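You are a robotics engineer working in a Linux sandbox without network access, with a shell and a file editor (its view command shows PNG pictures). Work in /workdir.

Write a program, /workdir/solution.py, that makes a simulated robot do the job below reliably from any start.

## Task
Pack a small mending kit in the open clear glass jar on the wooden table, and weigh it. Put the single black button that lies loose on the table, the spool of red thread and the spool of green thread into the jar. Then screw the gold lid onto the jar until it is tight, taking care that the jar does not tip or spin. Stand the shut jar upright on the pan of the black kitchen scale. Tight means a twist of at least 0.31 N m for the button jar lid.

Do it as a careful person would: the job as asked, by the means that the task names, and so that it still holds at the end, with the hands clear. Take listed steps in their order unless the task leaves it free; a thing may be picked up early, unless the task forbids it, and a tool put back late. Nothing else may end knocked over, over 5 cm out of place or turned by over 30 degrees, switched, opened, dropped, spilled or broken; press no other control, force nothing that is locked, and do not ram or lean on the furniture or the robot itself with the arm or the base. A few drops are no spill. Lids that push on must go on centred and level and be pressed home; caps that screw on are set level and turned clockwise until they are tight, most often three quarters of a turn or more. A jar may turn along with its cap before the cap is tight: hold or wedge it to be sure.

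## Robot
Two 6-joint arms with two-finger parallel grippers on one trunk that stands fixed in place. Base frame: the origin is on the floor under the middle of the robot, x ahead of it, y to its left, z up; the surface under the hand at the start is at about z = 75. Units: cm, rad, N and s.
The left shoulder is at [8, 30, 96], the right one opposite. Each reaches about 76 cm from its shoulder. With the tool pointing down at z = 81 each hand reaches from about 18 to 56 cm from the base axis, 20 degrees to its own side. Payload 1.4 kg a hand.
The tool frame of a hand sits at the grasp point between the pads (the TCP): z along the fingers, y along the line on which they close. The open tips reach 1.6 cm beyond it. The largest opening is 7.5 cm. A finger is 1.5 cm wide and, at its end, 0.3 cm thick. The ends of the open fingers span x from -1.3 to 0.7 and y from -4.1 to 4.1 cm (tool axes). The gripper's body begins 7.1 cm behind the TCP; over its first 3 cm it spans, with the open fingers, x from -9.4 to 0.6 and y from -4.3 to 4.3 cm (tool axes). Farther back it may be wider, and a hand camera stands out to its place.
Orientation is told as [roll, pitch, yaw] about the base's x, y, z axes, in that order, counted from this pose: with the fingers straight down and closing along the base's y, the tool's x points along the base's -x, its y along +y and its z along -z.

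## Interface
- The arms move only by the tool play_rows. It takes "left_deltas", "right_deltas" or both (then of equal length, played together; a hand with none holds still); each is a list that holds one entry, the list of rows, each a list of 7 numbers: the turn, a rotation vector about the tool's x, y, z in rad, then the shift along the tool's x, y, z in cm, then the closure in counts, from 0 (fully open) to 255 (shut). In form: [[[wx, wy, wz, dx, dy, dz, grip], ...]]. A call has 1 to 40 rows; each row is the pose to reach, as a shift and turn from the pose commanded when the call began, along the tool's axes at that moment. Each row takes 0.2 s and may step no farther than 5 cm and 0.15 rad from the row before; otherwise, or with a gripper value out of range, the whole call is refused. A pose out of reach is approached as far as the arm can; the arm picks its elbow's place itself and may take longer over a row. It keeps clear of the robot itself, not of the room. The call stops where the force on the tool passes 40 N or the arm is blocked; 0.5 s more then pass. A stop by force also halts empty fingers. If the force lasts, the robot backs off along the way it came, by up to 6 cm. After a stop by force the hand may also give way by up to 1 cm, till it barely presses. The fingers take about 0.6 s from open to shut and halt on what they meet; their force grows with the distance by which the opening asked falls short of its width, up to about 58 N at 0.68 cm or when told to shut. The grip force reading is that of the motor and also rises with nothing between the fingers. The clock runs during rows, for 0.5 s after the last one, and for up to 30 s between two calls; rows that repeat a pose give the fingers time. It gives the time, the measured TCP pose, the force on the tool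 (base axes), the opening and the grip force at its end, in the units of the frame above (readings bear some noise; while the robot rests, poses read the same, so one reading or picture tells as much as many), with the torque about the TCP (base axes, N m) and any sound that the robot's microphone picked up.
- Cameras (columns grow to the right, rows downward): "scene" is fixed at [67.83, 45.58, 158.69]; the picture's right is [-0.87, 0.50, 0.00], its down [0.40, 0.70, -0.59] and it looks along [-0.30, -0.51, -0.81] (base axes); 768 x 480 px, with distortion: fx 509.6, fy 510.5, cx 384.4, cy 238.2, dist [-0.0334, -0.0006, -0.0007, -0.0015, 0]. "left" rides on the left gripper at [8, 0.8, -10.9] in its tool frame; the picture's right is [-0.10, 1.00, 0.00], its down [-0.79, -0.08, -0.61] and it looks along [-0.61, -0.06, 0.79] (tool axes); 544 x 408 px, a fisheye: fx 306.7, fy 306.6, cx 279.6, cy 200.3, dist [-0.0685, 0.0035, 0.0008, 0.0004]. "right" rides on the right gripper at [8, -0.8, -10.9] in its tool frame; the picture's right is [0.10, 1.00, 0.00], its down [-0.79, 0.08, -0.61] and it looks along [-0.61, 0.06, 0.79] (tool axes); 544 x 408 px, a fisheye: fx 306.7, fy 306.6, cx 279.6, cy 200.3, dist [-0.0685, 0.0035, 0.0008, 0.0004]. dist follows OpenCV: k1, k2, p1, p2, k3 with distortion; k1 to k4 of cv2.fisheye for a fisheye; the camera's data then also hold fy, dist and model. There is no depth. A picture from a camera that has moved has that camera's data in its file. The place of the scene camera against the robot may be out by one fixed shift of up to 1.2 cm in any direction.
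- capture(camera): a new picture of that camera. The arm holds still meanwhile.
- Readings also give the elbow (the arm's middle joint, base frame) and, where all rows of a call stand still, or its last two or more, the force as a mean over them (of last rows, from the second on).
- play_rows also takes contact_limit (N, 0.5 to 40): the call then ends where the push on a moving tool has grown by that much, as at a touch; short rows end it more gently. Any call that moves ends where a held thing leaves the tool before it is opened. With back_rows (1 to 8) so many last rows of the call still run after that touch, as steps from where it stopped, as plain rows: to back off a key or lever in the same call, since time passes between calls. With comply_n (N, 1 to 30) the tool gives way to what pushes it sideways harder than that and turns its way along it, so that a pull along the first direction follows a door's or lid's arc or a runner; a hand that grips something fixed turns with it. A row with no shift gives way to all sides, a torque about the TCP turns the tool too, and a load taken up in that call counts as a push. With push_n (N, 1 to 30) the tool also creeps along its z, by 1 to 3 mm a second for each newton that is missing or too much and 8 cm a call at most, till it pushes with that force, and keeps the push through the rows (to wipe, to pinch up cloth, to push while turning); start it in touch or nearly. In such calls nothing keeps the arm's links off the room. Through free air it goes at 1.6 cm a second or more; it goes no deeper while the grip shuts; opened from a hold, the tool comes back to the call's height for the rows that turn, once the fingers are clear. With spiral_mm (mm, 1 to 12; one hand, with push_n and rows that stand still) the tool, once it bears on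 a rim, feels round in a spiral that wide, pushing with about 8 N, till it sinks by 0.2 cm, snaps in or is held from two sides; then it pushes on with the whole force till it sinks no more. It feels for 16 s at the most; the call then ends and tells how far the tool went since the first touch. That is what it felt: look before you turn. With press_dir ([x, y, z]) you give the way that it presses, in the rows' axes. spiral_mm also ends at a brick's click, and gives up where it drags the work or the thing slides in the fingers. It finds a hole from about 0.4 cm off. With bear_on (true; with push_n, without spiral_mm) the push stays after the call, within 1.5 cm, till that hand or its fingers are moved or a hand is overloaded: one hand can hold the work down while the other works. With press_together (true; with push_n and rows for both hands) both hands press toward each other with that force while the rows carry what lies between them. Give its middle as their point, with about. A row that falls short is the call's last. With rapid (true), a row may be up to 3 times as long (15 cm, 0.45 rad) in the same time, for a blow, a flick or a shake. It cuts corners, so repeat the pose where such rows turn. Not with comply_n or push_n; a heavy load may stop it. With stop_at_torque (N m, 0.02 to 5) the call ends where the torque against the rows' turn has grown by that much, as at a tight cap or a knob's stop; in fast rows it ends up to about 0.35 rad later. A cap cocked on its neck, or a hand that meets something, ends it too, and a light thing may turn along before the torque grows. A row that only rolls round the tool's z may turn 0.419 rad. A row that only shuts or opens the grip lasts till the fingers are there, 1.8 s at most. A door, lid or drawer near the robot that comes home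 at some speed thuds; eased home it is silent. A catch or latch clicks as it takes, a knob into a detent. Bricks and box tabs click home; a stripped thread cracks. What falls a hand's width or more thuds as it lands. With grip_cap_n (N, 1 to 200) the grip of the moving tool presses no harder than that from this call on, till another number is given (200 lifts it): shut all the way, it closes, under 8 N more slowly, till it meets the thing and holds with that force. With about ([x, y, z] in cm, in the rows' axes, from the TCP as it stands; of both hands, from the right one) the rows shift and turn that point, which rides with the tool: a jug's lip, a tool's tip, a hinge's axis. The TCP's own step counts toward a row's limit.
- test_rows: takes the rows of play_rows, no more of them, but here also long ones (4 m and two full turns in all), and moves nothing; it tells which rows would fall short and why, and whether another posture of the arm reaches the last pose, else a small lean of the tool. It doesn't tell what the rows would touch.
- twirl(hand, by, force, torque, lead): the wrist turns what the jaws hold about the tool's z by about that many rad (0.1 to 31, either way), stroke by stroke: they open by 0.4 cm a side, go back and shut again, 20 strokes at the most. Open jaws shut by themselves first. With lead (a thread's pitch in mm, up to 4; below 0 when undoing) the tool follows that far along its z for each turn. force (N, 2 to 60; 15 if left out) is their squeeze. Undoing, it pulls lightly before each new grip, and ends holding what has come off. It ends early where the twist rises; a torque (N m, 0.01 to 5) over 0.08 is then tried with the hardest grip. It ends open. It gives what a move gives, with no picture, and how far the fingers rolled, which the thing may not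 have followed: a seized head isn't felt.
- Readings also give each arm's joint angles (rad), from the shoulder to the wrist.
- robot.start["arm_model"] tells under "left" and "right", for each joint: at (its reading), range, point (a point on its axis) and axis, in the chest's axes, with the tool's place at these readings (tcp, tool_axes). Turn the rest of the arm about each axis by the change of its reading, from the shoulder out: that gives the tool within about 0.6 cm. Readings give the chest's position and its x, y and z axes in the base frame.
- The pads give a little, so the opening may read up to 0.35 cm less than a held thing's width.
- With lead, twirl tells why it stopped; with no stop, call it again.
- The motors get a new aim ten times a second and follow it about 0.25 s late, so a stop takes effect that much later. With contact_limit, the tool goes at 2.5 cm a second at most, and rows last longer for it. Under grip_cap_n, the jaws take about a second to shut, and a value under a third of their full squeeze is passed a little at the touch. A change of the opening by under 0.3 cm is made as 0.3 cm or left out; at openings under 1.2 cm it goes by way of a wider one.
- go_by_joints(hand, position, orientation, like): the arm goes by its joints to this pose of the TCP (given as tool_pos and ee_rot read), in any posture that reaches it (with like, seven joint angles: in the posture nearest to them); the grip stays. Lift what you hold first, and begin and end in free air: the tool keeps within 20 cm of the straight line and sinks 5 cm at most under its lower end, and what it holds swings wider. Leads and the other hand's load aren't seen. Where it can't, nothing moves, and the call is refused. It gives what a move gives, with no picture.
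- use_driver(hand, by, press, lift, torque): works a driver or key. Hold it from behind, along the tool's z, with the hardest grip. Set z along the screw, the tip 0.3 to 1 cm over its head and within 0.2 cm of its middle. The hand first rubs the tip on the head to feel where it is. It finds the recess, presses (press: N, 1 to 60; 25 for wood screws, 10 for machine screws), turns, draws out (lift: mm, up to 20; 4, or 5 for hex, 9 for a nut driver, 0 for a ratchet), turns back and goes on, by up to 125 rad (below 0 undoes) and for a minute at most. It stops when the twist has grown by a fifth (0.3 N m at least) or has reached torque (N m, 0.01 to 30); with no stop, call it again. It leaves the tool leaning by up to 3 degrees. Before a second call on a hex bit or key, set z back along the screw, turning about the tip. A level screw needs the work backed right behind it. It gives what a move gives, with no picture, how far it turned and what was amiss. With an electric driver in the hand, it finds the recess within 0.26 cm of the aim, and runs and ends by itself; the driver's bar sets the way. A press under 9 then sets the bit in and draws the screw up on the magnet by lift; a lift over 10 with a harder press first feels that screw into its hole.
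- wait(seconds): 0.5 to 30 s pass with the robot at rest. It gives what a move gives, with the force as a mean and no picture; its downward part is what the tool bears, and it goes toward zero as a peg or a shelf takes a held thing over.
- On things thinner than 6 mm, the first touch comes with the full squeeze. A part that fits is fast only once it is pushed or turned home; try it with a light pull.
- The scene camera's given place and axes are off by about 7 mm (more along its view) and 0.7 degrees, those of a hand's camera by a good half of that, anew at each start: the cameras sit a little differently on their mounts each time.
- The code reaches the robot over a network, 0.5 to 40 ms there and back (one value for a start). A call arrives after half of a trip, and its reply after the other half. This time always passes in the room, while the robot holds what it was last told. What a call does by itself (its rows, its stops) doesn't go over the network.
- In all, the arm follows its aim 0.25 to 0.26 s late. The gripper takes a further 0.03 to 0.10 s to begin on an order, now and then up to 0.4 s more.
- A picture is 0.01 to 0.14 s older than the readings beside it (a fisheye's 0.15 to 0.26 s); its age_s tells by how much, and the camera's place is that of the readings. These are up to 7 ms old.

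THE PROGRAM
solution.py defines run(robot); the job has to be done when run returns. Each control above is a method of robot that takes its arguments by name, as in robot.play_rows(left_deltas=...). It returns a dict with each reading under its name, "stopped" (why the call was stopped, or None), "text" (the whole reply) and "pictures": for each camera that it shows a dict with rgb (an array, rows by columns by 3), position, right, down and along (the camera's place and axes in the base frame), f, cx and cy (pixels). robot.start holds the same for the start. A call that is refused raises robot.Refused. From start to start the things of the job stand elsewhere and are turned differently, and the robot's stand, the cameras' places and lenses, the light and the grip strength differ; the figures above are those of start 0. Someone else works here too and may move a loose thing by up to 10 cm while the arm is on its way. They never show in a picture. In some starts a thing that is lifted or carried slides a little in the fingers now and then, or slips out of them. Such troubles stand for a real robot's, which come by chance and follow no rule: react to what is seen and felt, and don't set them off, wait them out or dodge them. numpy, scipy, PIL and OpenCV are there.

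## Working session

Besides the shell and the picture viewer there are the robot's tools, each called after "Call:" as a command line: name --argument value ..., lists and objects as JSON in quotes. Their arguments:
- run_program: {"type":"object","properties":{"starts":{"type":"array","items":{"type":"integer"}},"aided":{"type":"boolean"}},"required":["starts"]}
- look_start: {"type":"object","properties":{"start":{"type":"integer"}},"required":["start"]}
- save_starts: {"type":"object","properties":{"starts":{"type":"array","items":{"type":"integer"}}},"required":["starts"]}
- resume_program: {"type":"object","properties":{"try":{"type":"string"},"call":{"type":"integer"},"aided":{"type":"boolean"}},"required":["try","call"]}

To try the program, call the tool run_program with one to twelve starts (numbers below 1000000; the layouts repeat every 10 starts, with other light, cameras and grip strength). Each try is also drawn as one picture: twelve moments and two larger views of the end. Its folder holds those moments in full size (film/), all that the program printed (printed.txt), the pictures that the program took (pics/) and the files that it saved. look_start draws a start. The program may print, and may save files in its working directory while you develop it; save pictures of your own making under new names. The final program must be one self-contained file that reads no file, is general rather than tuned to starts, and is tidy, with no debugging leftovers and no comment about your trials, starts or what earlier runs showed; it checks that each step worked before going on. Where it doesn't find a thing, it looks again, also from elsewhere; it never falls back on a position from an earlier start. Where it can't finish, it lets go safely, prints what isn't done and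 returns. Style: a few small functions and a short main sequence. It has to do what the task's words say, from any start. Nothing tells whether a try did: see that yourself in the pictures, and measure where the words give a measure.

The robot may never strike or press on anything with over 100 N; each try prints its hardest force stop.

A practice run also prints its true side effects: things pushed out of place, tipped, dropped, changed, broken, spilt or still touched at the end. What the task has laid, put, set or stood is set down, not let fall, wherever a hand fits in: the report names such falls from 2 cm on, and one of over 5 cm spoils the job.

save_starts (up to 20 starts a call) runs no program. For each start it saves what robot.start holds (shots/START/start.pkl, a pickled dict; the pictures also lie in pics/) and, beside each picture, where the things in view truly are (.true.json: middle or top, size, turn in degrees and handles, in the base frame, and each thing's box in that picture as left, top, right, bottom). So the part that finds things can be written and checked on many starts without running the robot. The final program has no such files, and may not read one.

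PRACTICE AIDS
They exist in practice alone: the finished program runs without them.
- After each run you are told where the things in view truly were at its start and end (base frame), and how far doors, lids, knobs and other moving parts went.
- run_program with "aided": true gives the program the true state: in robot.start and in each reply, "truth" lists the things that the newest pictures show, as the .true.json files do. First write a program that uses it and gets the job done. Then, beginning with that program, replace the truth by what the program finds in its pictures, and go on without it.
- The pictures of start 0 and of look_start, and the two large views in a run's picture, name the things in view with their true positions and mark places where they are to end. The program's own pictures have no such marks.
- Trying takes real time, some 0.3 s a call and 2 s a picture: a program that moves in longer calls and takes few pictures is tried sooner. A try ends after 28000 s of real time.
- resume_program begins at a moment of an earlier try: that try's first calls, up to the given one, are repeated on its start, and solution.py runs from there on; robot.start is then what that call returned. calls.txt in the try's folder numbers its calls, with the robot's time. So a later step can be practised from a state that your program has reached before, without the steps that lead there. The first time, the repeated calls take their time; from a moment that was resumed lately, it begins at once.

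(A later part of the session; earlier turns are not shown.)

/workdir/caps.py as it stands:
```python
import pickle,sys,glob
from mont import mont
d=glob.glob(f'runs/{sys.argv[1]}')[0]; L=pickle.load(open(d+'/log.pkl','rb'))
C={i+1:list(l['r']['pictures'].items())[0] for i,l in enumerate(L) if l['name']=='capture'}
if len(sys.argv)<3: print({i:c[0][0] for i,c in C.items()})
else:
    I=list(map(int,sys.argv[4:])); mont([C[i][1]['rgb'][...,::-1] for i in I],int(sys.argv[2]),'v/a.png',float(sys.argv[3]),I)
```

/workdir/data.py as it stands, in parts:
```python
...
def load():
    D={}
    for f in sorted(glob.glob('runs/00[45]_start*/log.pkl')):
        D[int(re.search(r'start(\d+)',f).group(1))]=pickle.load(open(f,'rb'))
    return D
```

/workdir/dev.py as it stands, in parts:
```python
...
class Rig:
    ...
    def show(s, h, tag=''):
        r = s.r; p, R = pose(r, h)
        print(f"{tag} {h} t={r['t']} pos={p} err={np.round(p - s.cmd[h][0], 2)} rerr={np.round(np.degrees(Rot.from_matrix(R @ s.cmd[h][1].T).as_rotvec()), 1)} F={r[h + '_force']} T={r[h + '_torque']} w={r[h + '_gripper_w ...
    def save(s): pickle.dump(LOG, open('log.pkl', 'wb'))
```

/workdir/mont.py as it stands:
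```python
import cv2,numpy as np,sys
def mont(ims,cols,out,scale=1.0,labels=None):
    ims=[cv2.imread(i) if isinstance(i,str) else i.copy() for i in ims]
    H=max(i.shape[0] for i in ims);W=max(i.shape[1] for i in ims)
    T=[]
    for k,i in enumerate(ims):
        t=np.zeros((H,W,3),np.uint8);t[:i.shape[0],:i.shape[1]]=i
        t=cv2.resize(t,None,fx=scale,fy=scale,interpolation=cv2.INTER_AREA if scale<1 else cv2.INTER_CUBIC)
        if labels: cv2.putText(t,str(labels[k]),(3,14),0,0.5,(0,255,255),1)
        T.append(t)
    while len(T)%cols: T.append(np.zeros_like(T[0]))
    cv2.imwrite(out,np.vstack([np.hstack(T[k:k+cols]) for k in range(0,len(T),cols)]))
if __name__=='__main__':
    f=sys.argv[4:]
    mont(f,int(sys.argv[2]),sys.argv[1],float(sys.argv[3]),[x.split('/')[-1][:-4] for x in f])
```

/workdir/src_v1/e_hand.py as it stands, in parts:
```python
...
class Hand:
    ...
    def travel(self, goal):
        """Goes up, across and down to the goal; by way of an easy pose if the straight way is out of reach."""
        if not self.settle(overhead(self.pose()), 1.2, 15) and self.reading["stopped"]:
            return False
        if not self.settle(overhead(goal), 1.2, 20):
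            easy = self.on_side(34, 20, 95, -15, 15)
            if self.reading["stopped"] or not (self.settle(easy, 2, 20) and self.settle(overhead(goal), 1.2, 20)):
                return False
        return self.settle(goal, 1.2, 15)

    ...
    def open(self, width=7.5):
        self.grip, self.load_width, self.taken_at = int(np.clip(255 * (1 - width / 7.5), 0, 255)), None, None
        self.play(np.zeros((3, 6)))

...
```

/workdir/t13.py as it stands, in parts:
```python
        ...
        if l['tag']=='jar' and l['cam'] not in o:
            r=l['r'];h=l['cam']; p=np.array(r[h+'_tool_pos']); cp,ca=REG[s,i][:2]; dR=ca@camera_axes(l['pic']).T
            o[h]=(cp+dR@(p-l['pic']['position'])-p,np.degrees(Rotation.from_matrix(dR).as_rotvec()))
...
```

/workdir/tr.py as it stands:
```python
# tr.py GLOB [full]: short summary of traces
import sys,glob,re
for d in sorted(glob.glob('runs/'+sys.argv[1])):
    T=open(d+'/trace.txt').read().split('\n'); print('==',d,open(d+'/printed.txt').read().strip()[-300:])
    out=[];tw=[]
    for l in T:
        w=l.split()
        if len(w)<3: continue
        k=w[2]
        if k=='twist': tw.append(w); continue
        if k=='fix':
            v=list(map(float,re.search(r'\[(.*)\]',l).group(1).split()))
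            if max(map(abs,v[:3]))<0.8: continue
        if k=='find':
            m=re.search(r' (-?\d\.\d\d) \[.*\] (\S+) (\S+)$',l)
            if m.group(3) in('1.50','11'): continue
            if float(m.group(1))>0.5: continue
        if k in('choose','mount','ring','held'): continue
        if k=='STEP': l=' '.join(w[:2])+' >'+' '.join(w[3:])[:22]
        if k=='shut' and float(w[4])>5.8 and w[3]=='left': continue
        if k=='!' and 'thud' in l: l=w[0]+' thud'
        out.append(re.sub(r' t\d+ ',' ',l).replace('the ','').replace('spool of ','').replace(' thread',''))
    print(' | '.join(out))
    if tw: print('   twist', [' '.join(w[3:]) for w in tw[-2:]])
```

Call:
run_program --starts '[0,2,3,4,5,6,7,8,9]'

```text
start 0: the program ran to its end; ended at 457 s after 348 calls; force stops 0; side effects: button jar tipped; picture: runs/016_start0/film.png
truly, at the start (base frame, cm): button middle [29.3, -6.5, 75.2], turned 44.0 degrees; button jar middle [43.1, 1.0, 79.9], turned -104.0 degrees; thread spool middle [47.7, -27.2, 77.1], turned 169.0 degrees; thread spool middle [38.0, -19.4, 77.1], turned -147.0 degrees; kitchen scale pan top [69.8, 4.8, 76.8], turned -96.0 degrees; button middle [53.7, 24.0, 76.6], turned 116.0 degrees; button middle [54.3, 25.1, 76.2], turned 5.0 degrees; button middle [53.7, 24.0, 75.9], turned 180.0 degrees; button dish middle [55.0, 24.0, 77.1], turned -180.0 degrees; button middle [54.3, 22.9, 76.2], turned -69.0 degrees; button middle [55.7, 25.1, 76.6], turned 79.0 degrees; button middle [55.7, 22.9, 76.6], turned 42.0 degrees; button middle [56.3, 24.0, 76.2], turned -32.0 degrees; blank card middle [55.0, -38.0, 75.0], turned -102.0 degrees; blank card middle [56.2, -23.5, 75.0], turned -71.0 degrees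; button jar lid middle [41.0, 10.0, 75.7], turned -180.0 degrees
truly, at the end (base frame, cm): button middle [63.7, -6.4, 77.1], turned -72.0 degrees; button jar middle [60.2, -9.4, 78.5], turned -69.0 degrees; thread spool middle [62.4, -9.1, 76.9], turned 104.0 degrees; thread spool middle [57.8, -10.3, 77.1], turned -70.0 degrees; kitchen scale pan top [69.8, 4.8, 76.8], turned -96.0 degrees; blank card middle [55.0, -38.0, 75.0], turned -102.0 degrees; button middle [53.7, 24.0, 76.6], turned 116.0 degrees; button middle [54.3, 25.1, 76.2], turned 5.0 degrees; button middle [53.7, 24.0, 75.9], turned 180.0 degrees; glue stick middle [57.0, -50.0, 79.8], turned -180.0 degrees; button dish middle [55.0, 24.0, 77.1], turned -180.0 degrees; button middle [55.7, 25.1, 76.6], turned 79.0 degrees; button middle [54.3, 22.9, 76.2], turned -69.0 degrees; button middle [55.7, 22.9, 76.6], turned 42.0 degrees; blank card middle [56.5, -24.3, 75.0], turned -75.0 degrees; button middle [56.3, 24.0, 76.2], turned -32.0 degrees
truly, parts that move: kitchen scale tare button slides from 0 (shut) to 2 (open) mm: -0 at the start, -0 to -0 on the way, -0 at the end; label printer power button slides from 0 (shut) to 2 (open) mm: -0 at the start, -0 to -0 on the way, -0 at the end
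Stopped: there is no room to get at the shut jar. Not done: stand the jar on the scale.

start 2: the program ran to its end; ended at 396 s after 301 calls; force stops 0; side effects: none; picture: runs/016_start2/film.png
truly, at the start (base frame, cm): button middle [22.4, -21.6, 75.2], turned 33.0 degrees; button jar middle [41.3, -12.4, 79.9], turned 83.0 degrees; thread spool middle [27.6, -9.9, 77.1], turned -178.0 degrees; thread spool middle [30.9, -25.8, 77.1], turned -11.0 degrees; kitchen scale pan top [64.8, 4.8, 76.8], turned -96.0 degrees; button middle [48.7, 24.0, 76.6], turned 116.0 degrees; button middle [49.3, 25.1, 76.2], turned 5.0 degrees; button middle [48.7, 24.0, 75.9], turned 180.0 degrees; button dish middle [50.0, 24.0, 77.1], turned -180.0 degrees; button middle [50.7, 25.1, 76.6], turned 79.0 degrees; button middle [49.3, 22.9, 76.2], turned -69.0 degrees; button middle [50.7, 25.1, 75.9], turned -106.0 degrees; button middle [50.7, 22.9, 76.6], turned 42.0 degrees; button middle [51.3, 24.0, 76.2], turned -32.0 degrees; blank card middle [50.0, -38.0, 75.0], turned -102.0 degrees; blank card middle [51.2, -23.5, 75.0], turned -71.0 degrees
truly, at the end (base frame, cm): button middle [41.7, -12.1, 75.6], turned 44.0 degrees; button jar middle [41.6, -12.5, 79.9], turned 81.0 degrees; thread spool middle [41.3, -14.1, 77.8], turned -157.0 degrees; thread spool middle [41.7, -12.1, 82.0], turned -3.0 degrees; kitchen scale pan top [64.8, 4.8, 76.8], turned -96.0 degrees; button jar lid middle [41.6, -12.5, 84.4], turned -123.0 degrees; blank card middle [50.0, -38.0, 75.0], turned -102.0 degrees; button middle [48.7, 24.0, 76.6], turned 116.0 degrees; glue stick middle [52.0, -50.0, 79.8], turned -180.0 degrees; button middle [49.3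, 25.1, 76.2], turned 5.0 degrees; button dish middle [50.0, 24.0, 77.1], turned -180.0 degrees; button middle [50.7, 25.1, 76.6], turned 79.0 degrees; button middle [49.3, 22.9, 76.2], turned -69.0 degrees; button middle [50.7, 25.1, 75.9], turned -106.0 degrees; button middle [50.7, 22.9, 76.6], turned 42.0 degrees; button middle [51.3, 24.0, 76.2], turned -32.0 degrees
truly, parts that move: kitchen scale tare button slides from 0 (shut) to 2 (open) mm: -0 at the start, -0 to -0 on the way, -0 at the end; label printer power button slides from 0 (shut) to 2 (open) mm: -0 at the start, -0 to -0 on the way, -0 at the end
Stopped: there is no room to get at the shut jar. Not done: stand the jar on the scale.

start 3: the program ran to its end; ended at 198 s after 122 calls; force stops 0; side effects: none; picture: runs/016_start3/film.png
truly, at the start (base frame, cm): button middle [19.1, -1.9, 75.2], turned -65.0 degrees; button jar middle [37.2, 3.3, 79.9], turned -161.0 degrees; thread spool middle [35.5, -12.1, 77.1], turned -161.0 degrees; thread spool middle [35.0, -27.3, 77.1], turned -86.0 degrees; kitchen scale pan top [64.8, 14.8, 76.8], turned -96.0 degrees; button middle [48.7, 34.0, 76.6], turned 116.0 degrees; button middle [49.3, 32.9, 76.2], turned -69.0 degrees; button jar lid middle [36.0, 20.0, 75.7], turned -180.0 degrees; button middle [48.7, 34.0, 75.9], turned 180.0 degrees; button dish middle [50.0, 34.0, 77.1], turned -180.0 degrees; blank card middle [50.0, -28.0, 75.0], turned -102.0 degrees; button middle [49.3, 35.1, 76.2], turned 5.0 degrees; button middle [50.7, 32.9, 76.6], turned 42.0 degrees; button middle [50.7, 35.1, 76.6], turned 79.0 degrees; glue stick middle [52.0, -40.0, 79.8], turned -180.0 degrees; button middle [51.3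, 34.0, 76.2], turned -32.0 degrees
truly, at the end (base frame, cm): button middle [19.1, -1.9, 75.2], turned -65.0 degrees; button jar middle [37.2, 3.3, 79.9], turned -161.0 degrees; thread spool middle [35.5, -12.1, 77.1], turned -161.0 degrees; thread spool middle [35.0, -27.3, 77.1], turned -86.0 degrees; kitchen scale pan top [64.8, 14.8, 76.8], turned -96.0 degrees; button jar lid middle [36.0, 20.0, 75.7], turned -180.0 degrees; glue stick middle [52.0, -40.0, 79.8], turned -180.0 degrees; button middle [48.7, 34.0, 76.6], turned 116.0 degrees; button middle [48.7, 34.0, 75.9], turned 180.0 degrees; button middle [49.3, 35.1, 76.2], turned 5.0 degrees; button dish middle [50.0, 34.0, 77.1], turned -180.0 degrees; button middle [49.3, 32.9, 76.2], turned -69.0 degrees; button middle [50.7, 35.1, 76.6], turned 79.0 degrees; button middle [50.7, 32.9, 76.6], turned 42.0 degrees; button middle [50.7, 35.1, 75.9], turned -106.0 degrees; button middle [50.7, 32.9, 75.9], turned -143.0 degrees
truly, parts that move: kitchen scale tare button slides from 0 (shut) to 2 (open) mm: -0 at the start, -0 to -0 on the way, -0 at the end
Stopped: the hand did not get over the button. Not done: put the button into the jar; put the spool of red thread into the jar; put the spool of green thread into the jar; screw the lid on; stand the jar on the scale.

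start 4: the program ran to its end; ended at 146 s after 92 calls; force stops 0; side effects: none; picture: runs/016_start4/film.png
truly, at the start (base frame, cm): button middle [37.1, -3.4, 75.2], turned -117.0 degrees; button jar middle [40.3, -10.2, 79.9], turned 172.0 degrees; thread spool middle [37.5, -20.5, 77.1], turned 94.0 degrees; thread spool middle [47.5, -20.5, 77.1], turned -18.0 degrees; kitchen scale pan top [69.8, 9.8, 76.8], turned -96.0 degrees; button middle [53.7, 29.0, 76.6], turned 116.0 degrees; button middle [53.7, 29.0, 75.9], turned 180.0 degrees; button middle [54.3, 30.1, 76.2], turned 5.0 degrees; button middle [54.3, 27.9, 76.2], turned -69.0 degrees; button dish middle [55.0, 29.0, 77.1], turned -180.0 degrees; button jar lid middle [41.0, 15.0, 75.7], turned -180.0 degrees; button middle [55.7, 30.1, 76.6], turned 79.0 degrees; button middle [55.7, 27.9, 76.6], turned 42.0 degrees; blank card middle [55.0, -33.0, 75.0], turned -102.0 degrees; button middle [56.3, 29.0, 76.2], turned -32.0 degrees; blank card middle [56.2, -18.5, 75.0], turned -71.0 degrees
truly, at the end (base frame, cm): button jar middle [40.3, -10.2, 79.9], turned 172.0 degrees; thread spool middle [39.0, -10.6, 77.9], turned 152.0 degrees; thread spool middle [47.5, -20.5, 77.1], turned -18.0 degrees; kitchen scale pan top [69.8, 9.8, 76.8], turned -96.0 degrees; button jar lid middle [41.0, 15.0, 75.7], turned -180.0 degrees; button middle [53.7, 29.0, 76.6], turned 116.0 degrees; button middle [53.7, 29.0, 75.9], turned 180.0 degrees; button middle [54.3, 30.1, 76.2], turned 5.0 degrees; button dish middle [55.0, 29.0, 77.1], turned -180.0 degrees; glue stick middle [57.0, -45.0, 79.8], turned -180.0 degrees; button middle [54.3, 27.9, 76.2], turned -69.0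 degrees; button middle [55.7, 30.1, 76.6], turned 79.0 degrees; blank card middle [55.0, -33.0, 75.0], turned -102.0 degrees; button middle [55.7, 27.9, 76.6], turned 42.0 degrees; button middle [55.7, 27.9, 75.9], turned -143.0 degrees; button middle [56.3, 29.0, 76.2], turned -32.0 degrees
truly, parts that move: kitchen scale tare button slides from 0 (shut) to 2 (open) mm: -0 at the start, -0 to -0 on the way, -0 at the end; label printer power button slides from 0 (shut) to 2 (open) mm: -0 at the start, -0 to -0 on the way, -0 at the end
Stopped: there is no room to get at the spool of red thread. Not done: put the spool of red thread into the jar; put the spool of green thread into the jar; screw the lid on; stand the jar on the scale.

start 5: the program ran to its end; ended at 402 s after 290 calls; force stops 0; side effects: none; picture: runs/016_start5/film.png
truly, at the start (base frame, cm): button middle [33.3, -20.7, 75.2], turned 94.0 degrees; button jar middle [35.5, -8.7, 79.9], turned 22.0 degrees; thread spool middle [49.5, -30.0, 77.1], turned -13.0 degrees; thread spool middle [31.6, -28.4, 77.1], turned -12.0 degrees; kitchen scale pan top [74.8, 4.8, 76.8], turned -96.0 degrees; button middle [58.7, 24.0, 76.6], turned 116.0 degrees; button middle [59.3, 25.1, 76.2], turned 5.0 degrees; button jar lid middle [46.0, 10.0, 75.7], turned -180.0 degrees; button dish middle [60.0, 24.0, 77.1], turned -180.0 degrees; button middle [59.3, 22.9, 76.2], turned -69.0 degrees; button middle [60.7, 25.1, 76.6], turned 79.0 degrees; blank card middle [60.0, -38.0, 75.0], turned -102.0 degrees; button middle [60.7, 25.1, 75.9], turned -106.0 degrees; button middle [60.7, 22.9, 76.6], turned 42.0 degrees; blank card middle [61.2, -23.5, 75.0], turned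 -71.0 degrees; button middle [61.3, 24.0, 76.2], turned -32.0 degrees
truly, at the end (base frame, cm): button middle [37.4, -7.9, 75.6], turned 118.0 degrees; button jar middle [35.9, -9.0, 79.9], turned 16.0 degrees; thread spool middle [35.1, -9.4, 77.5], turned 32.0 degrees; thread spool middle [36.5, -8.4, 81.8], turned 7.0 degrees; kitchen scale pan top [74.8, 4.8, 76.8], turned -96.0 degrees; button jar lid middle [35.9, -9.0, 84.4], turned -135.0 degrees; button middle [58.7, 24.0, 76.6], turned 116.0 degrees; button middle [59.3, 25.1, 76.2], turned 5.0 degrees; blank card middle [60.0, -38.0, 75.0], turned -102.0 degrees
truly, parts that move: kitchen scale tare button slides from 0 (shut) to 2 (open) mm: -0 at the start, -0 to -0 on the way, -0 at the end; label printer power button slides from 0 (shut) to 2 (open) mm: -0 at the start, -0 to -0 on the way, -0 at the end
Stopped: the jar could not be stood on the pan. Not done: stand the jar on the scale.

start 6: the program ran to its end; ended at 360 s after 272 calls; force stops 0; side effects: none; picture: runs/016_start6/film.png
truly, at the start (base frame, cm): button middle [31.7, -18.6, 75.2], turned -17.0 degrees; button jar middle [37.0, 4.4, 79.9], turned 114.0 degrees; thread spool middle [33.1, -7.2, 77.1], turned 119.0 degrees; thread spool middle [43.6, -24.5, 77.1], turned -92.0 degrees; kitchen scale pan top [69.8, 14.8, 76.8], turned -96.0 degrees; button jar lid middle [41.0, 20.0, 75.7], turned -180.0 degrees; button middle [53.7, 34.0, 76.6], turned 116.0 degrees; button middle [53.7, 34.0, 75.9], turned 180.0 degrees; button middle [54.3, 32.9, 76.2], turned -69.0 degrees; button dish middle [55.0, 34.0, 77.1], turned -180.0 degrees; button middle [54.3, 35.1, 76.2], turned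 5.0 degrees; button middle [55.7, 32.9, 76.6], turned 42.0 degrees; blank card middle [55.0, -28.0, 75.0], turned -102.0 degrees; button middle [55.7, 35.1, 76.6], turned 79.0 degrees; button middle [56.3, 34.0, 76.2], turned -32.0 degrees; glue stick middle [57.0, -40.0, 79.8], turned -180.0 degrees
truly, at the end (base frame, cm): button middle [69.9, 15.7, 77.4], turned -6.0 degrees; button jar middle [69.9, 14.8, 81.7], turned 133.0 degrees; thread spool middle [69.7, 13.8, 78.6], turned 79.0 degrees; thread spool middle [70.5, 15.8, 81.1], turned -29.0 degrees; kitchen scale pan top [69.8, 14.8, 76.8], turned -96.0 degrees; button middle [53.7, 34.0, 76.6], turned 116.0 degrees; button middle [53.7, 34.0, 75.9], turned 180.0 degrees; button middle [54.3, 35.1, 76.2], turned 5.0 degrees; button middle [54.3, 32.9, 76.2], turned -69.0 degrees; button dish middle [55.0, 34.0, 77.1], turned -180.0 degrees; button middle [55.7, 35.1, 76.6], turned 79.0 degrees; button middle [55.7, 32.9, 76.6], turned 42.0 degrees; button middle [55.7, 32.9, 75.9], turned -143.0 degrees; button middle [56.3, 34.0, 76.2], turned -32.0 degrees; glue stick middle [57.0, -40.0, 79.8], turned -180.0 degrees; blank card middle [55.0, -28.0, 75.0], turned -102.0 degrees
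truly, parts that move: kitchen scale tare button slides from 0 (shut) to 2 (open) mm: -0 at the start, -0 to -0 on the way, -0 at the end

start 7: the program ran to its end; ended at 371 s after 272 calls; force stops 0; side effects: none; picture: runs/016_start7/film.png
truly, at the start (base frame, cm): button middle [37.6, -11.6, 75.2], turned 77.0 degrees; button jar middle [37.8, -3.5, 79.9], turned -36.0 degrees; thread spool middle [47.6, -23.9, 77.1], turned 75.0 degrees; thread spool middle [40.9, -33.7, 77.1], turned 75.0 degrees; kitchen scale pan top [74.8, 4.8, 76.8], turned -96.0 degrees; button middle [58.7, 24.0, 76.6], turned 116.0 degrees; button middle [59.3, 25.1, 76.2], turned 5.0 degrees; button dish middle [60.0, 24.0, 77.1], turned -180.0 degrees; button middle [59.3, 22.9, 76.2], turned -69.0 degrees; button jar lid middle [46.0, 10.0, 75.7], turned -180.0 degrees; button middle [60.7, 25.1, 76.6], turned 79.0 degrees; button middle [60.7, 22.9, 76.6], turned 42.0 degrees; blank card middle [60.0, -38.0, 75.0], turned -102.0 degrees; button middle [61.3, 24.0, 76.2], turned -32.0 degrees; blank card middle [61.2, -23.5, 75.0], turned -71.0 degrees; glue stick middle [62.0, -50.0, 79.8], turned -180.0 degrees
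truly, at the end (base frame, cm): button middle [73.5, 3.7, 77.4], turned 103.0 degrees; button jar middle [75.3, 4.6, 81.7], turned -13.0 degrees; thread spool middle [74.5, 3.8, 78.6], turned 40.0 degrees; thread spool middle [75.9, 5.2, 80.9], turned 145.0 degrees; kitchen scale pan top [74.8, 4.8, 76.8], turned -96.0 degrees; blank card middle [60.0, -38.0, 75.0], turned -102.0 degrees; button middle [58.7, 24.0, 76.6], turned 116.0 degrees; button middle [59.3, 25.1, 76.2], turned 5.0 degrees; button middle [58.7, 24.0, 75.9], turned 180.0 degrees; button dish middle [60.0, 24.0, 77.1], turned -180.0 degrees; glue stick middle [62.0, -50.0, 79.8], turned -180.0 degrees; button middle [59.3, 22.9, 76.2], turned -69.0 degrees; button middle [60.7, 25.1, 76.6], turned 79.0 degrees; button middle [60.7, 22.9, 76.6], turned 42.0 degrees; button middle [61.3, 24.0, 76.2], turned -32.0 degrees
truly, parts that move: kitchen scale tare button slides from 0 (shut) to 2 (open) mm: -0 at the start, -0 to -0 on the way, -0 at the end

start 8: the program ran to its end; ended at 396 s after 298 calls; force stops 0; side effects: none; picture: runs/016_start8/film.png
truly, at the start (base frame, cm): button middle [22.0, 7.5, 75.2], turned 132.0 degrees; button jar middle [35.1, 6.7, 79.9], turned -80.0 degrees; thread spool middle [31.7, -23.3, 77.1], turned -35.0 degrees; thread spool middle [22.4, -17.2, 77.1], turned -28.0 degrees; kitchen scale pan top [64.8, 14.8, 76.8], turned -96.0 degrees; button middle [48.7, 34.0, 76.6], turned 116.0 degrees; button middle [49.3, 32.9, 76.2], turned -69.0 degrees; button middle [48.7, 34.0, 75.9], turned 180.0 degrees; button dish middle [50.0, 34.0, 77.1], turned -180.0 degrees; button middle [49.3, 35.1, 76.2], turned 5.0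 degrees; button jar lid middle [36.0, 20.0, 75.7], turned -180.0 degrees; button middle [50.7, 32.9, 76.6], turned 42.0 degrees; blank card middle [50.0, -28.0, 75.0], turned -102.0 degrees; button middle [50.7, 35.1, 76.6], turned 79.0 degrees; button middle [51.3, 34.0, 76.2], turned -32.0 degrees; glue stick middle [52.0, -40.0, 79.8], turned -180.0 degrees
truly, at the end (base frame, cm): button middle [66.0, 13.9, 77.4], turned 122.0 degrees; button jar middle [64.8, 15.0, 81.7], turned -56.0 degrees; thread spool middle [64.0, 15.0, 79.5], turned 1.0 degrees; thread spool middle [64.4, 15.6, 83.9], turned 41.0 degrees; kitchen scale pan top [64.8, 14.8, 76.8], turned -96.0 degrees; button middle [48.7, 34.0, 76.6], turned 116.0 degrees; button middle [48.7, 34.0, 75.9], turned 180.0 degrees; button middle [49.3, 35.1, 76.2], turned 5.0 degrees; button middle [49.3, 32.9, 76.2], turned -69.0 degrees; button dish middle [50.0, 34.0, 77.1], turned -180.0 degrees; glue stick middle [52.0, -40.0, 79.8], turned -180.0 degrees; button middle [50.7, 35.1, 76.6], turned 79.0 degrees; button middle [50.7, 32.9, 76.6], turned 42.0 degrees; button middle [50.7, 35.1, 75.9], turned -106.0 degrees; button middle [50.7, 32.9, 75.9], turned -143.0 degrees; button middle [51.3, 34.0, 76.2], turned -32.0 degrees
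truly, parts that move: kitchen scale tare button slides from 0 (shut) to 2 (open) mm: -0 at the start, -0 to -0 on the way, -0 at the end

start 9: the program ran to its end; ended at 366 s after 276 calls; force stops 0; side effects: none; picture: runs/016_start9/film.png
truly, at the start (base frame, cm): button middle [28.3, 1.9, 75.2], turned -17.0 degrees; button jar middle [47.1, -2.9, 79.9], turned 115.0 degrees; thread spool middle [35.5, -20.1, 77.1], turned 89.0 degrees; thread spool middle [23.1, -26.9, 77.1], turned 86.0 degrees; kitchen scale pan top [69.8, 9.8, 76.8], turned -96.0 degrees; button middle [53.7, 29.0, 76.6], turned 116.0 degrees; button middle [53.7, 29.0, 75.9], turned 180.0 degrees; button middle [54.3, 30.1, 76.2], turned 5.0 degrees; button middle [54.3, 27.9, 76.2], turned -69.0 degrees; button dish middle [55.0, 29.0, 77.1], turned -180.0 degrees; button jar lid middle [41.0, 15.0, 75.7], turned -180.0 degrees; button middle [55.7, 30.1, 76.6], turned 79.0 degrees; button middle [55.7, 27.9, 76.6], turned 42.0 degrees; button middle [55.7, 30.1, 75.9], turned -106.0 degrees; blank card middle [55.0, -33.0, 75.0], turned -102.0 degrees; button middle [56.3, 29.0, 76.2], turned -32.0 degrees
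truly, at the end (base frame, cm): button middle [70.0, 11.7, 77.4], turned -44.0 degrees; button jar middle [69.8, 9.9, 81.7], turned 133.0 degrees; thread spool middle [69.8, 10.9, 78.6], turned 90.0 degrees; thread spool middle [70.4, 9.6, 79.6], turned -94.0 degrees; kitchen scale pan top [69.8, 9.8, 76.8], turned -96.0 degrees; button middle [53.7, 29.0, 76.6], turned 116.0 degrees; button middle [54.3, 30.1, 76.2], turned 5.0 degrees; button middle [53.7, 29.0, 75.9], turned 180.0 degrees; button dish middle [55.0, 29.0, 77.1], turned -180.0 degrees; button middle [54.3, 27.9, 76.2], turned -69.0 degrees; button middle [55.7, 30.1, 76.6], turned 79.0 degrees; glue stick middle [57.0, -45.0, 79.8], turned -180.0 degrees; blank card middle [55.0, -33.0, 75.0], turned -102.0 degrees; button middle [55.7, 30.1, 75.9], turned -106.0 degrees; button middle [55.7, 27.9, 76.6], turned 42.0 degrees; button middle [56.3, 29.0, 76.2], turned -32.0 degrees
truly, parts that move: kitchen scale tare button slides from 0 (shut) to 2 (open) mm: -0 at the start, -0 to -0 on the way, -0 at the end; label printer power button slides from 0 (shut) to 2 (open) mm: -0 at the start, -0 to -0 on the way, -0 at the end
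```

```bash
cd /workdir && python3 tr.py '016_start[02345]'
```

```text
== runs/016_start0 Stopped: there is no room to get at the shut jar. Not done: stand the jar on the scale.
#0 >find things | #8 fix left [1.20 -1.08 0.36 0.36 -1.82 0.47] 0.79 | #15 fix right [1.98 -1.99 -1.52 -1.54 1.88 0.56] 0.79 | #18 fix right [-0.17 1.10 0.49 0.54 0.96 0.60] 0.63 | #18 fix right [-0.55 0.02 0.96 -0.03 0.09 0.10] 0.00 | #18 >put button into th | #33 touch right [0.09 0.05 -0.15] 2 [-2.30 -1.70 6.30] | #34 shut right 2.04 22.00 | #47 thud | #51 inside button 1.00 | #51 >put red t | #63 shut right 2.69 21.50 | #77 inside red 0.00 | #92 >put green | #103 shut right 2.69 22.40 | #119 inside green 1.00 | #119 >screw lid on | #122 find jar 0.48 [44.51 -0.13 83.20] None 2 | #136 shut right 7.03 58.10 | #145 touch right [0.02 -0.02 0.29] 2 [-0.20 0.10 -0.40] | #167 lid 0.54 [-0.10 0.11 4.01] 8.00 | #173 lid 0.60 [-0.39 0.34 3.72] 7.00 | #181 lid 0.56 [0.55 -0.46 3.01] 0.00 | #187 lid 0.48 [0.03 0.26 4.49] 4.00 | #190 lid 0.57 [-0.08 0.46 4.00] 9.00 | #198 lid 0.59 [0.31 -0.26 2.94] 1.00 | #204 lid 0.50 [-0.07 0.49 4.30] 8.00 | #208 lid 0.58 [-0.01 0.22 3.73] 7.00 | #216 lid 0.58 [0.48 -0.58 2.93] 2.00 | #223 lid 0.47 [0.51 -0.08 4.57] 8.00 | #226 lid 0.56 [-0.03 0.17 3.73] 8.00 | #234 lid 0.60 [0.22 -0.23 2.14] 1.00 | #236 lid 0.61 [0.23 -0.22 2.13] 1.00 | #250 lid 0.67 [0.06 -0.35 2.05] 1.00 | #264 lid 0.69 [-0.06 -0.23 1.98] 1.00 | #277 lid 0.67 [-0.08 -0.18 1.94] 1.00 | #292 lid 0.67 [-0.13 -0.11 1.87] 1.00 | #307 lid 0.63 [-0.12 -0.07 1.80] 0.00 | #325 >stand jar on s | #337 shut left 0.00 44.00 | #345 find shut jar 0.13 [48.12 -3.21 86.95] None 2.50 | #345 find shut jar 0.29 [50.42 -5.94 85.15] None 12
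   twist ['312 0.01 0.44 -0.32', '316 0.01 0.56 -0.48']
== runs/016_start2 Stopped: there is no room to get at the shut jar. Not done: stand the jar on the scale.
#0 >find things | #8 fix left [1.24 0.46 -0.53 -0.13 -2.83 3.03] 0.78 | #11 fix left [-0.22 -1.08 0.24 -0.71 0.71 -0.48] 0.78 | #18 >put button into th | #41 touch right [0.07 0.04 -0.11] 2 [-3.00 0.00 8.10] | #42 shut right 2.07 22.10 | #54 thud | #58 inside button 1.00 | #58 >put red t | #69 shut right 2.70 23.30 | #83 inside red 0.00 | #98 >put green | #109 shut right 2.70 23.80 | #125 inside green 1.00 | #125 >screw lid on | #142 shut right 6.88 50.50 | #162 lid 0.59 [0.07 0.01 3.89] 8.00 | #167 lid 0.63 [-0.30 0.39 3.85] 7.00 | #175 lid 0.68 [0.21 -0.09 2.42] -9.00 | #177 lid 0.35 [-0.39 0.49 1.92] 8.00 | #185 find lid 0.03 [39.45 9.22 76.45] None 2.50 | #207 lid 0.60 [-0.01 0.18 4.15] 7.00 | #212 lid 0.59 [-0.29 0.21 3.90] 6.00 | #220 lid 0.65 [0.14 0.01 2.32] -3.00 | #222 lid 0.64 [0.08 0.04 2.25] 1.00 | #236 lid 0.69 [0.12 -0.13 2.18] 0.00 | #249 lid 0.68 [0.09 -0.14 2.11] -2.00 | #264 lid 0.68 [0.11 -0.16 2.02] -1.00 | #276 lid 0.66 [0.10 -0.17 2.02] 0.00 | #295 >stand jar on s
   twist ['260 -0.04 0.46 -0.41', '264 -0.04 0.59 -0.51']
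== runs/016_start3 Stopped: the hand did not get over the button. Not done: put the button into the jar; put the spool of red thread into the jar; put the spool of green thread into the jar; screw the lid on; stand the jar on the scale.
#0 >find things | #15 fix right [1.31 -0.54 -0.45 -1.02 0.46 -2.11] 0.80 | #18 fix right [-0.33 1.01 0.73 -0.05 0.45 0.42] 0.72 | #18 fix right [-0.94 0.05 0.04 -0.09 0.05 0.03] 0.00 | #18 >put button into th | #23 find button 0.24 [19.59 -1.83 75.35] None 2.50 | #23 find button 0.24 [19.61 -1.78 75.35] None 12 | #43 find button 0.13 [19.46 -1.91 75.35] None 2.50 | #43 find button 0.13 [19.40 -1.74 75.35] None 12 | #63 find button 0.17 [19.63 -1.79 75.35] None 2.50 | #63 find button 0.16 [19.63 -1.81 75.35] None 12 | #83 find button 0.13 [19.38 -1.77 75.35] None 2.50 | #83 find button 0.13 [19.55 -1.83 75.35] None 12 | #104 find button 0.11 [19.58 -1.89 75.35] None 2.50 | #104 find button 0.11 [19.58 -1.87 75.35] None 12
== runs/016_start4 Stopped: there is no room to get at the spool of red thread. Not done: put the spool of red thread into the jar; put the spool of green thread into the jar; screw the lid on; stand the jar on the scale.
#0 >find things | #15 fix right [-0.77 -0.87 0.03 -1.44 -0.29 4.92] 0.78 | #18 >put button into th | #33 touch right [0.05 0.08 -0.30] 2 [-1.40 -1.40 4.10] | #34 shut right 2.08 22.30 | #45 thud | #49 inside button 1.00 | #49 >put red t | #60 shut right 2.70 21.10 | #74 inside red 0.00 | #89 find red 0.38 [54.65 29.50 76.40] 120.56 42
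== runs/016_start5 Stopped: the jar could not be stood on the pan. Not done: stand the jar on the scale.
#0 >find things | #8 fix left [0.89 0.64 -0.90 0.59 -5.88 -1.67] 0.77 | #15 fix right [1.40 0.16 -0.54 -4.12 2.69 0.05] 0.80 | #18 >put button into th | #36 touch right [-0.01 0.01 -0.53] 2 [0.00 1.10 9.40] | #37 shut right 2.06 21.80 | #48 thud | #53 inside button 1.00 | #53 >put red t | #65 shut right 2.69 22.90 | #82 inside red 0.00 | #97 >put green | #110 shut right 2.70 23.60 | #125 inside green 1.00 | #125 >screw lid on | #139 shut right 7.06 58.10 | #159 lid 0.63 [-0.03 0.10 4.37] 8.00 | #162 lid 0.65 [-0.29 0.40 3.82] 8.00 | #170 lid 0.71 [0.04 0.01 2.19] 0.00 | #172 lid 0.71 [0.04 0.00 2.18] 0.00 | #184 lid 0.74 [0.04 -0.09 2.15] 0.00 | #197 lid 0.72 [0.06 -0.19 2.10] 0.00 | #211 lid 0.71 [0.06 -0.24 2.00] -1.00 | #226 lid 0.70 [0.06 -0.17 2.00] 0.00 | #241 lid 0.70 [0.02 -0.15 1.94] 0.00 | #255 >stand jar on s | #286 touch left [0.13 -0.27 0.11] 2 [-0.80 1.50 -1.80]
   twist ['292 0.00 0.42 -0.40', '296 0.00 0.52 -0.51']
```

View /workdir/runs/016_start0/film.png

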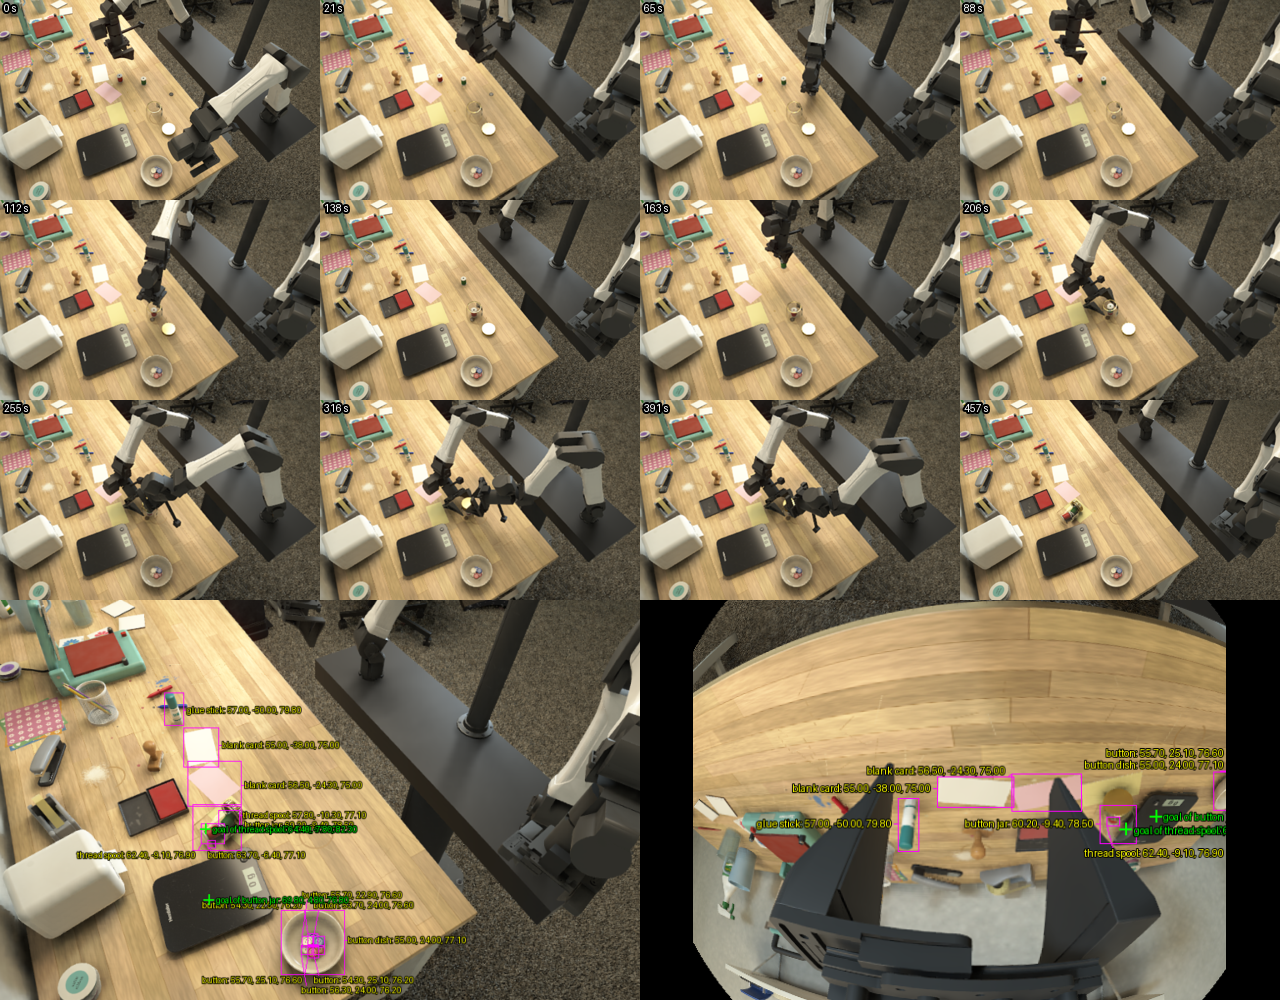

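```bash
cd /workdir && sed -n '/screw the lid/,$p' runs/016_start0/trace.txt | grep -v twist; sed -n 319,350p runs/016_start0/calls.txt | cut -c1-220; python3 caps.py 016_start0
```

```text
#119 t177 STEP screw the lid on
#122 t184 fix right [-0.22 0.06 0.08 0.40 -0.22 0.14] 1.78
#122 t184 find the jar 0.48 [44.51 -0.13 83.20] None 2
#125 t188 fix right [0.05 -0.02 0.16 0.04 -0.23 -0.16] 0.30
#125 t188 ring 0.61 [44.52 -0.15 83.18]
#128 t191 fix right [0.12 -0.26 0.05 -0.01 0.14 -0.07] 0.15
#128 t191 ring 0.72 [44.54 -0.16 83.17]
#133 t195 fix right [-0.11 0.12 -0.14 -0.10 0.20 0.11] 0.13
#133 t195 ring 0.72 [44.51 -0.01 83.06]
#136 t200 shut right 7.03 58.10
#145 t210 touch right [0.02 -0.02 0.29] 2 [-0.20 0.10 -0.40]
#146 t210 fix right [-0.09 0.10 0.04 -0.13 0.09 0.20] 0.12
#146 t210 held ring 0.67 [45.90 -1.29 83.19] [46.12 -2.19 80.39]
#148 t212 choose 0.00 2.29 [-30.06 45]
#151 t217 fix left [-0.30 0.32 0.00 0.26 -0.11 0.02] 0.62
#151 t217 find the lid 0.62 [42.44 8.86 76.45] None 2.50
#152 t217 choose 0.00 2.25 [-30.16 45]
#157 t225 shut left 5.91 34.00
#167 t239 lid 0.54 [-0.10 0.11 4.01] 8.00
#167 t239 fix left [0.15 -0.34 -0.47] 1.02
#173 t245 lid 0.60 [-0.39 0.34 3.72] 7.00
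#181 t253 lid 0.56 [0.55 -0.46 3.01] 0.00
#187 t259 lid 0.48 [0.03 0.26 4.49] 4.00
#190 t263 lid 0.57 [-0.08 0.46 4.00] 9.00
#198 t271 lid 0.59 [0.31 -0.26 2.94] 1.00
#204 t277 lid 0.50 [-0.07 0.49 4.30] 8.00
#208 t282 lid 0.58 [-0.01 0.22 3.73] 7.00
#216 t290 lid 0.58 [0.48 -0.58 2.93] 2.00
#223 t297 lid 0.47 [0.51 -0.08 4.57] 8.00
#226 t301 lid 0.56 [-0.03 0.17 3.73] 8.00
#234 t309 lid 0.60 [0.22 -0.23 2.14] 1.00
#236 t311 lid 0.61 [0.23 -0.22 2.13] 1.00
#241 t318 shut left 5.96 58.40
#250 t327 lid 0.67 [0.06 -0.35 2.05] 1.00
#255 t335 shut left 5.99 57.50
#264 t344 lid 0.69 [-0.06 -0.23 1.98] 1.00
#268 t351 shut left 6.02 58.30
#277 t361 lid 0.67 [-0.08 -0.18 1.94] 1.00
#283 t370 shut left 5.96 58.00
#292 t379 lid 0.67 [-0.13 -0.11 1.87] 1.00
#298 t388 shut left 5.94 58.50
#307 t397 lid 0.63 [-0.12 -0.07 1.80] 0.00
#313 t406 shut left 5.94 58.50
#325 t426 STEP stand the jar on the scale
#326 t426 find the scale 0.68 [69.18 3.96 76.80] -6.11 25
#328 t428 choose 0.00 16.01 [-38.22 70]
#332 t433 fix left [0.26 0.21 -0.01 0.16 0.06 0.10] 1.60
#332 t433 find the shut jar 0.70 [45.76 -1.26 85.15] None 2.50
#333 t433 choose 0.00 15.83 [-38.27 70]
#337 t441 shut left 0.00 44.00
#340 t445 find the scale 0.69 [69.18 3.96 76.80] -6.11 2.40
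#342 t446 choose 0.00 15.83 [-38.27 70]
#345 t450 fix left [-0.11 -0.16 -0.01 0.10 -0.03 -0.24] 0.02
#345 t450 find the shut jar 0.13 [48.12 -3.21 86.95] None 2.50
#345 t450 find the shut jar 0.29 [50.42 -5.94 85.15] None 12
319 412.7 s play_rows
320 414.1 s play_rows
321 416.2 s play_rows
322 417.5 s play_rows
323 420.0 s play_rows
324 421.9 s play_rows
325 426.5 s play_rows
326 426.5 s capture
327 427.9 s play_rows
328 427.9 s test_rows
329 429.1 s play_rows
330 432.4 s play_rows
331 433.3 s play_rows
332 433.3 s capture
333 433.8 s test_rows
334 434.9 s play_rows
335 437.6 s play_rows
336 439.1 s play_rows
337 441.2 s play_rows
338 442.8 s play_rows
339 444.7 s play_rows
340 444.7 s capture
341 445.9 s play_rows
342 445.9 s test_rows
343 447.1 s play_rows
344 449.8 s play_rows
345 449.8 s capture
346 451.6 s play_rows
347 455.9 s play_rows
348 457.1 s play_rows
{5: 's', 8: 'l', 11: 'l', 15: 'r', 18: 'r', 23: 'r', 27: 'r', 39: 'r', 51: 'r', 56: 'r', 61: 'r', 68: 'r', 77: 'r', 80: 'r', 83: 'r', 87: 'l', 90: 'l', 92: 's', 97: 'r', 101: 'r', 108: 'r', 119: 'r', 122: 'r', 125: 'r', 128: 'r', 133: 'r', 146: 'r', 151: 'l', 167: 'r', 173: 'r', 181: 'r', 187: 'r', 190: 'r', 198: 'r', 204: 'r', 208: 'r', 216: 'r', 223: 'r', 226: 'r', 234: 'r', 236: 'r', 250: 'r', 264: 'r', 277: 'r', 292: 'r', 307: 'r', 326: 's', 332: 'l', 340: 's', 345: 'l'}
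```

```bash
cd /workdir && cat > lg.py <<'E'
# lg.py RUN a b side : readings
import sys,pickle,glob,numpy as np
from scipy.spatial.transform import Rotation as Ro
np.set_printoptions(suppress=True,linewidth=220,precision=2)
L=pickle.load(open(glob.glob(f'runs/{sys.argv[1]}')[0]+'/log.pkl','rb'))
for i in range(int(sys.argv[2]),min(len(L),int(sys.argv[3]))+1):
    l=L[i-1]; r=l['r']
    if l['name'] in('capture','test_rows'): print(i,l['name'],l['args'].get('camera',''), r['text'][:150].replace('\n',' ') if l['name']=='test_rows' else ''); continue
    for s in (sys.argv[4:] or [k[:-7] for k in l['args'] if k.endswith('_deltas')]):
        z=Ro.from_euler('xyz',r[s+'_ee_rot']).apply([0,0,-1])
        rows=l['args'].get(s+'_deltas',[[[0]*7]])[0]
        print(i,'t%.0f'%r['t'],s[0],'n%d'%len(rows),np.array(r[s+'_tool_pos']),'h%.0f t%.0f'%(np.degrees(np.arctan2(z[1],z[0])),np.degrees(np.arccos(-z[2]))),'F',np.array(r[s+'_force']),'w',r[s+'_gripper_width'],r['stopped'] or '', 'FALLSHORT' if 'out of reach' in r['text'] else '', 'thud' if 'thud' in r['text'] else '')
E
python3 lg.py 016_start0 326 348; python3 caps.py 016_start0 3 0.7 326 332 340; ls runs/016_start0/film
```

```text
326 capture scene 
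327 t428 l n3 [42.69  5.1  88.19] h-86 t68 F [ 0.8 -1.2 -2.6] w 7.5   
328 test_rows  every row is in reach
329 t429 l n3 [42.69  5.27 91.55] h-86 t69 F [ 0.  -1.6 -2.4] w 7.5   
330 t432 l n14 [44.78  0.29 94.6 ] h-43 t20 F [-5.   4.9 -2.3] w 7.5   
331 t433 l n2 [44.54  0.1  93.64] h-42 t19 F [1.2 0.5 1.4] w 7.5   
332 capture left 
333 test_rows  every row is in reach
334 t435 l n3 [44.54  0.1  93.63] h-42 t19 F [-0.5  0.3  1.2] w 7.5   
335 t438 l n11 [43.62  0.38 88.4 ] h-39 t69 F [ 0.3 -0.2  4.2] w 7.5   
336 t439 l n5 [43.48  0.56 85.47] h-39 t69 F [0.6 0.3 4.6] w 7.5   
337 t441 l n6 [43.5   0.56 85.48] h-39 t69 F [-0.8 -0.6  2.5] w 0.0   
338 t443 l n3 [43.53  0.6  85.47] h-39 t69 F [0.1 0.3 2.2] w 7.5   
339 t445 l n7 [43.24  0.76 89.3 ] h-39 t68 F [-0.5  1.3 -3. ] w 7.5   
340 capture scene 
341 t446 l n3 [43.24  0.76 89.3 ] h-39 t68 F [ 0.9  0.6 -2.4] w 7.5   
342 test_rows  every row is in reach
343 t447 l n3 [43.31  0.55 91.81] h-40 t68 F [ 0.4  0.9 -2.4] w 7.5   
344 t450 l n11 [44.32 -0.02 94.57] h-43 t20 F [-3.7  3.3 -0.6] w 7.5   
345 capture left 
346 t452 l n3 [44.32 -0.02 94.57] h-43 t20 F [-3.7  2.3 -1.1] w 7.5   
347 t456 l n19 [22.82 38.91 99.83] h9 t13 F [-0.5 -1.  -2.5] w 7.5   
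348 t457 r n3 [ 22.48 -36.42 100.32] h-11 t19 F [2.3 0.4 2.6] w 7.5   
00_0s.png
01_21s.png
02_65s.png
03_88s.png
04_112s.png
05_138s.png
06_163s.png
07_206s.png
08_255s.png
09_316s.png
10_391s.png
11_457s.png
```

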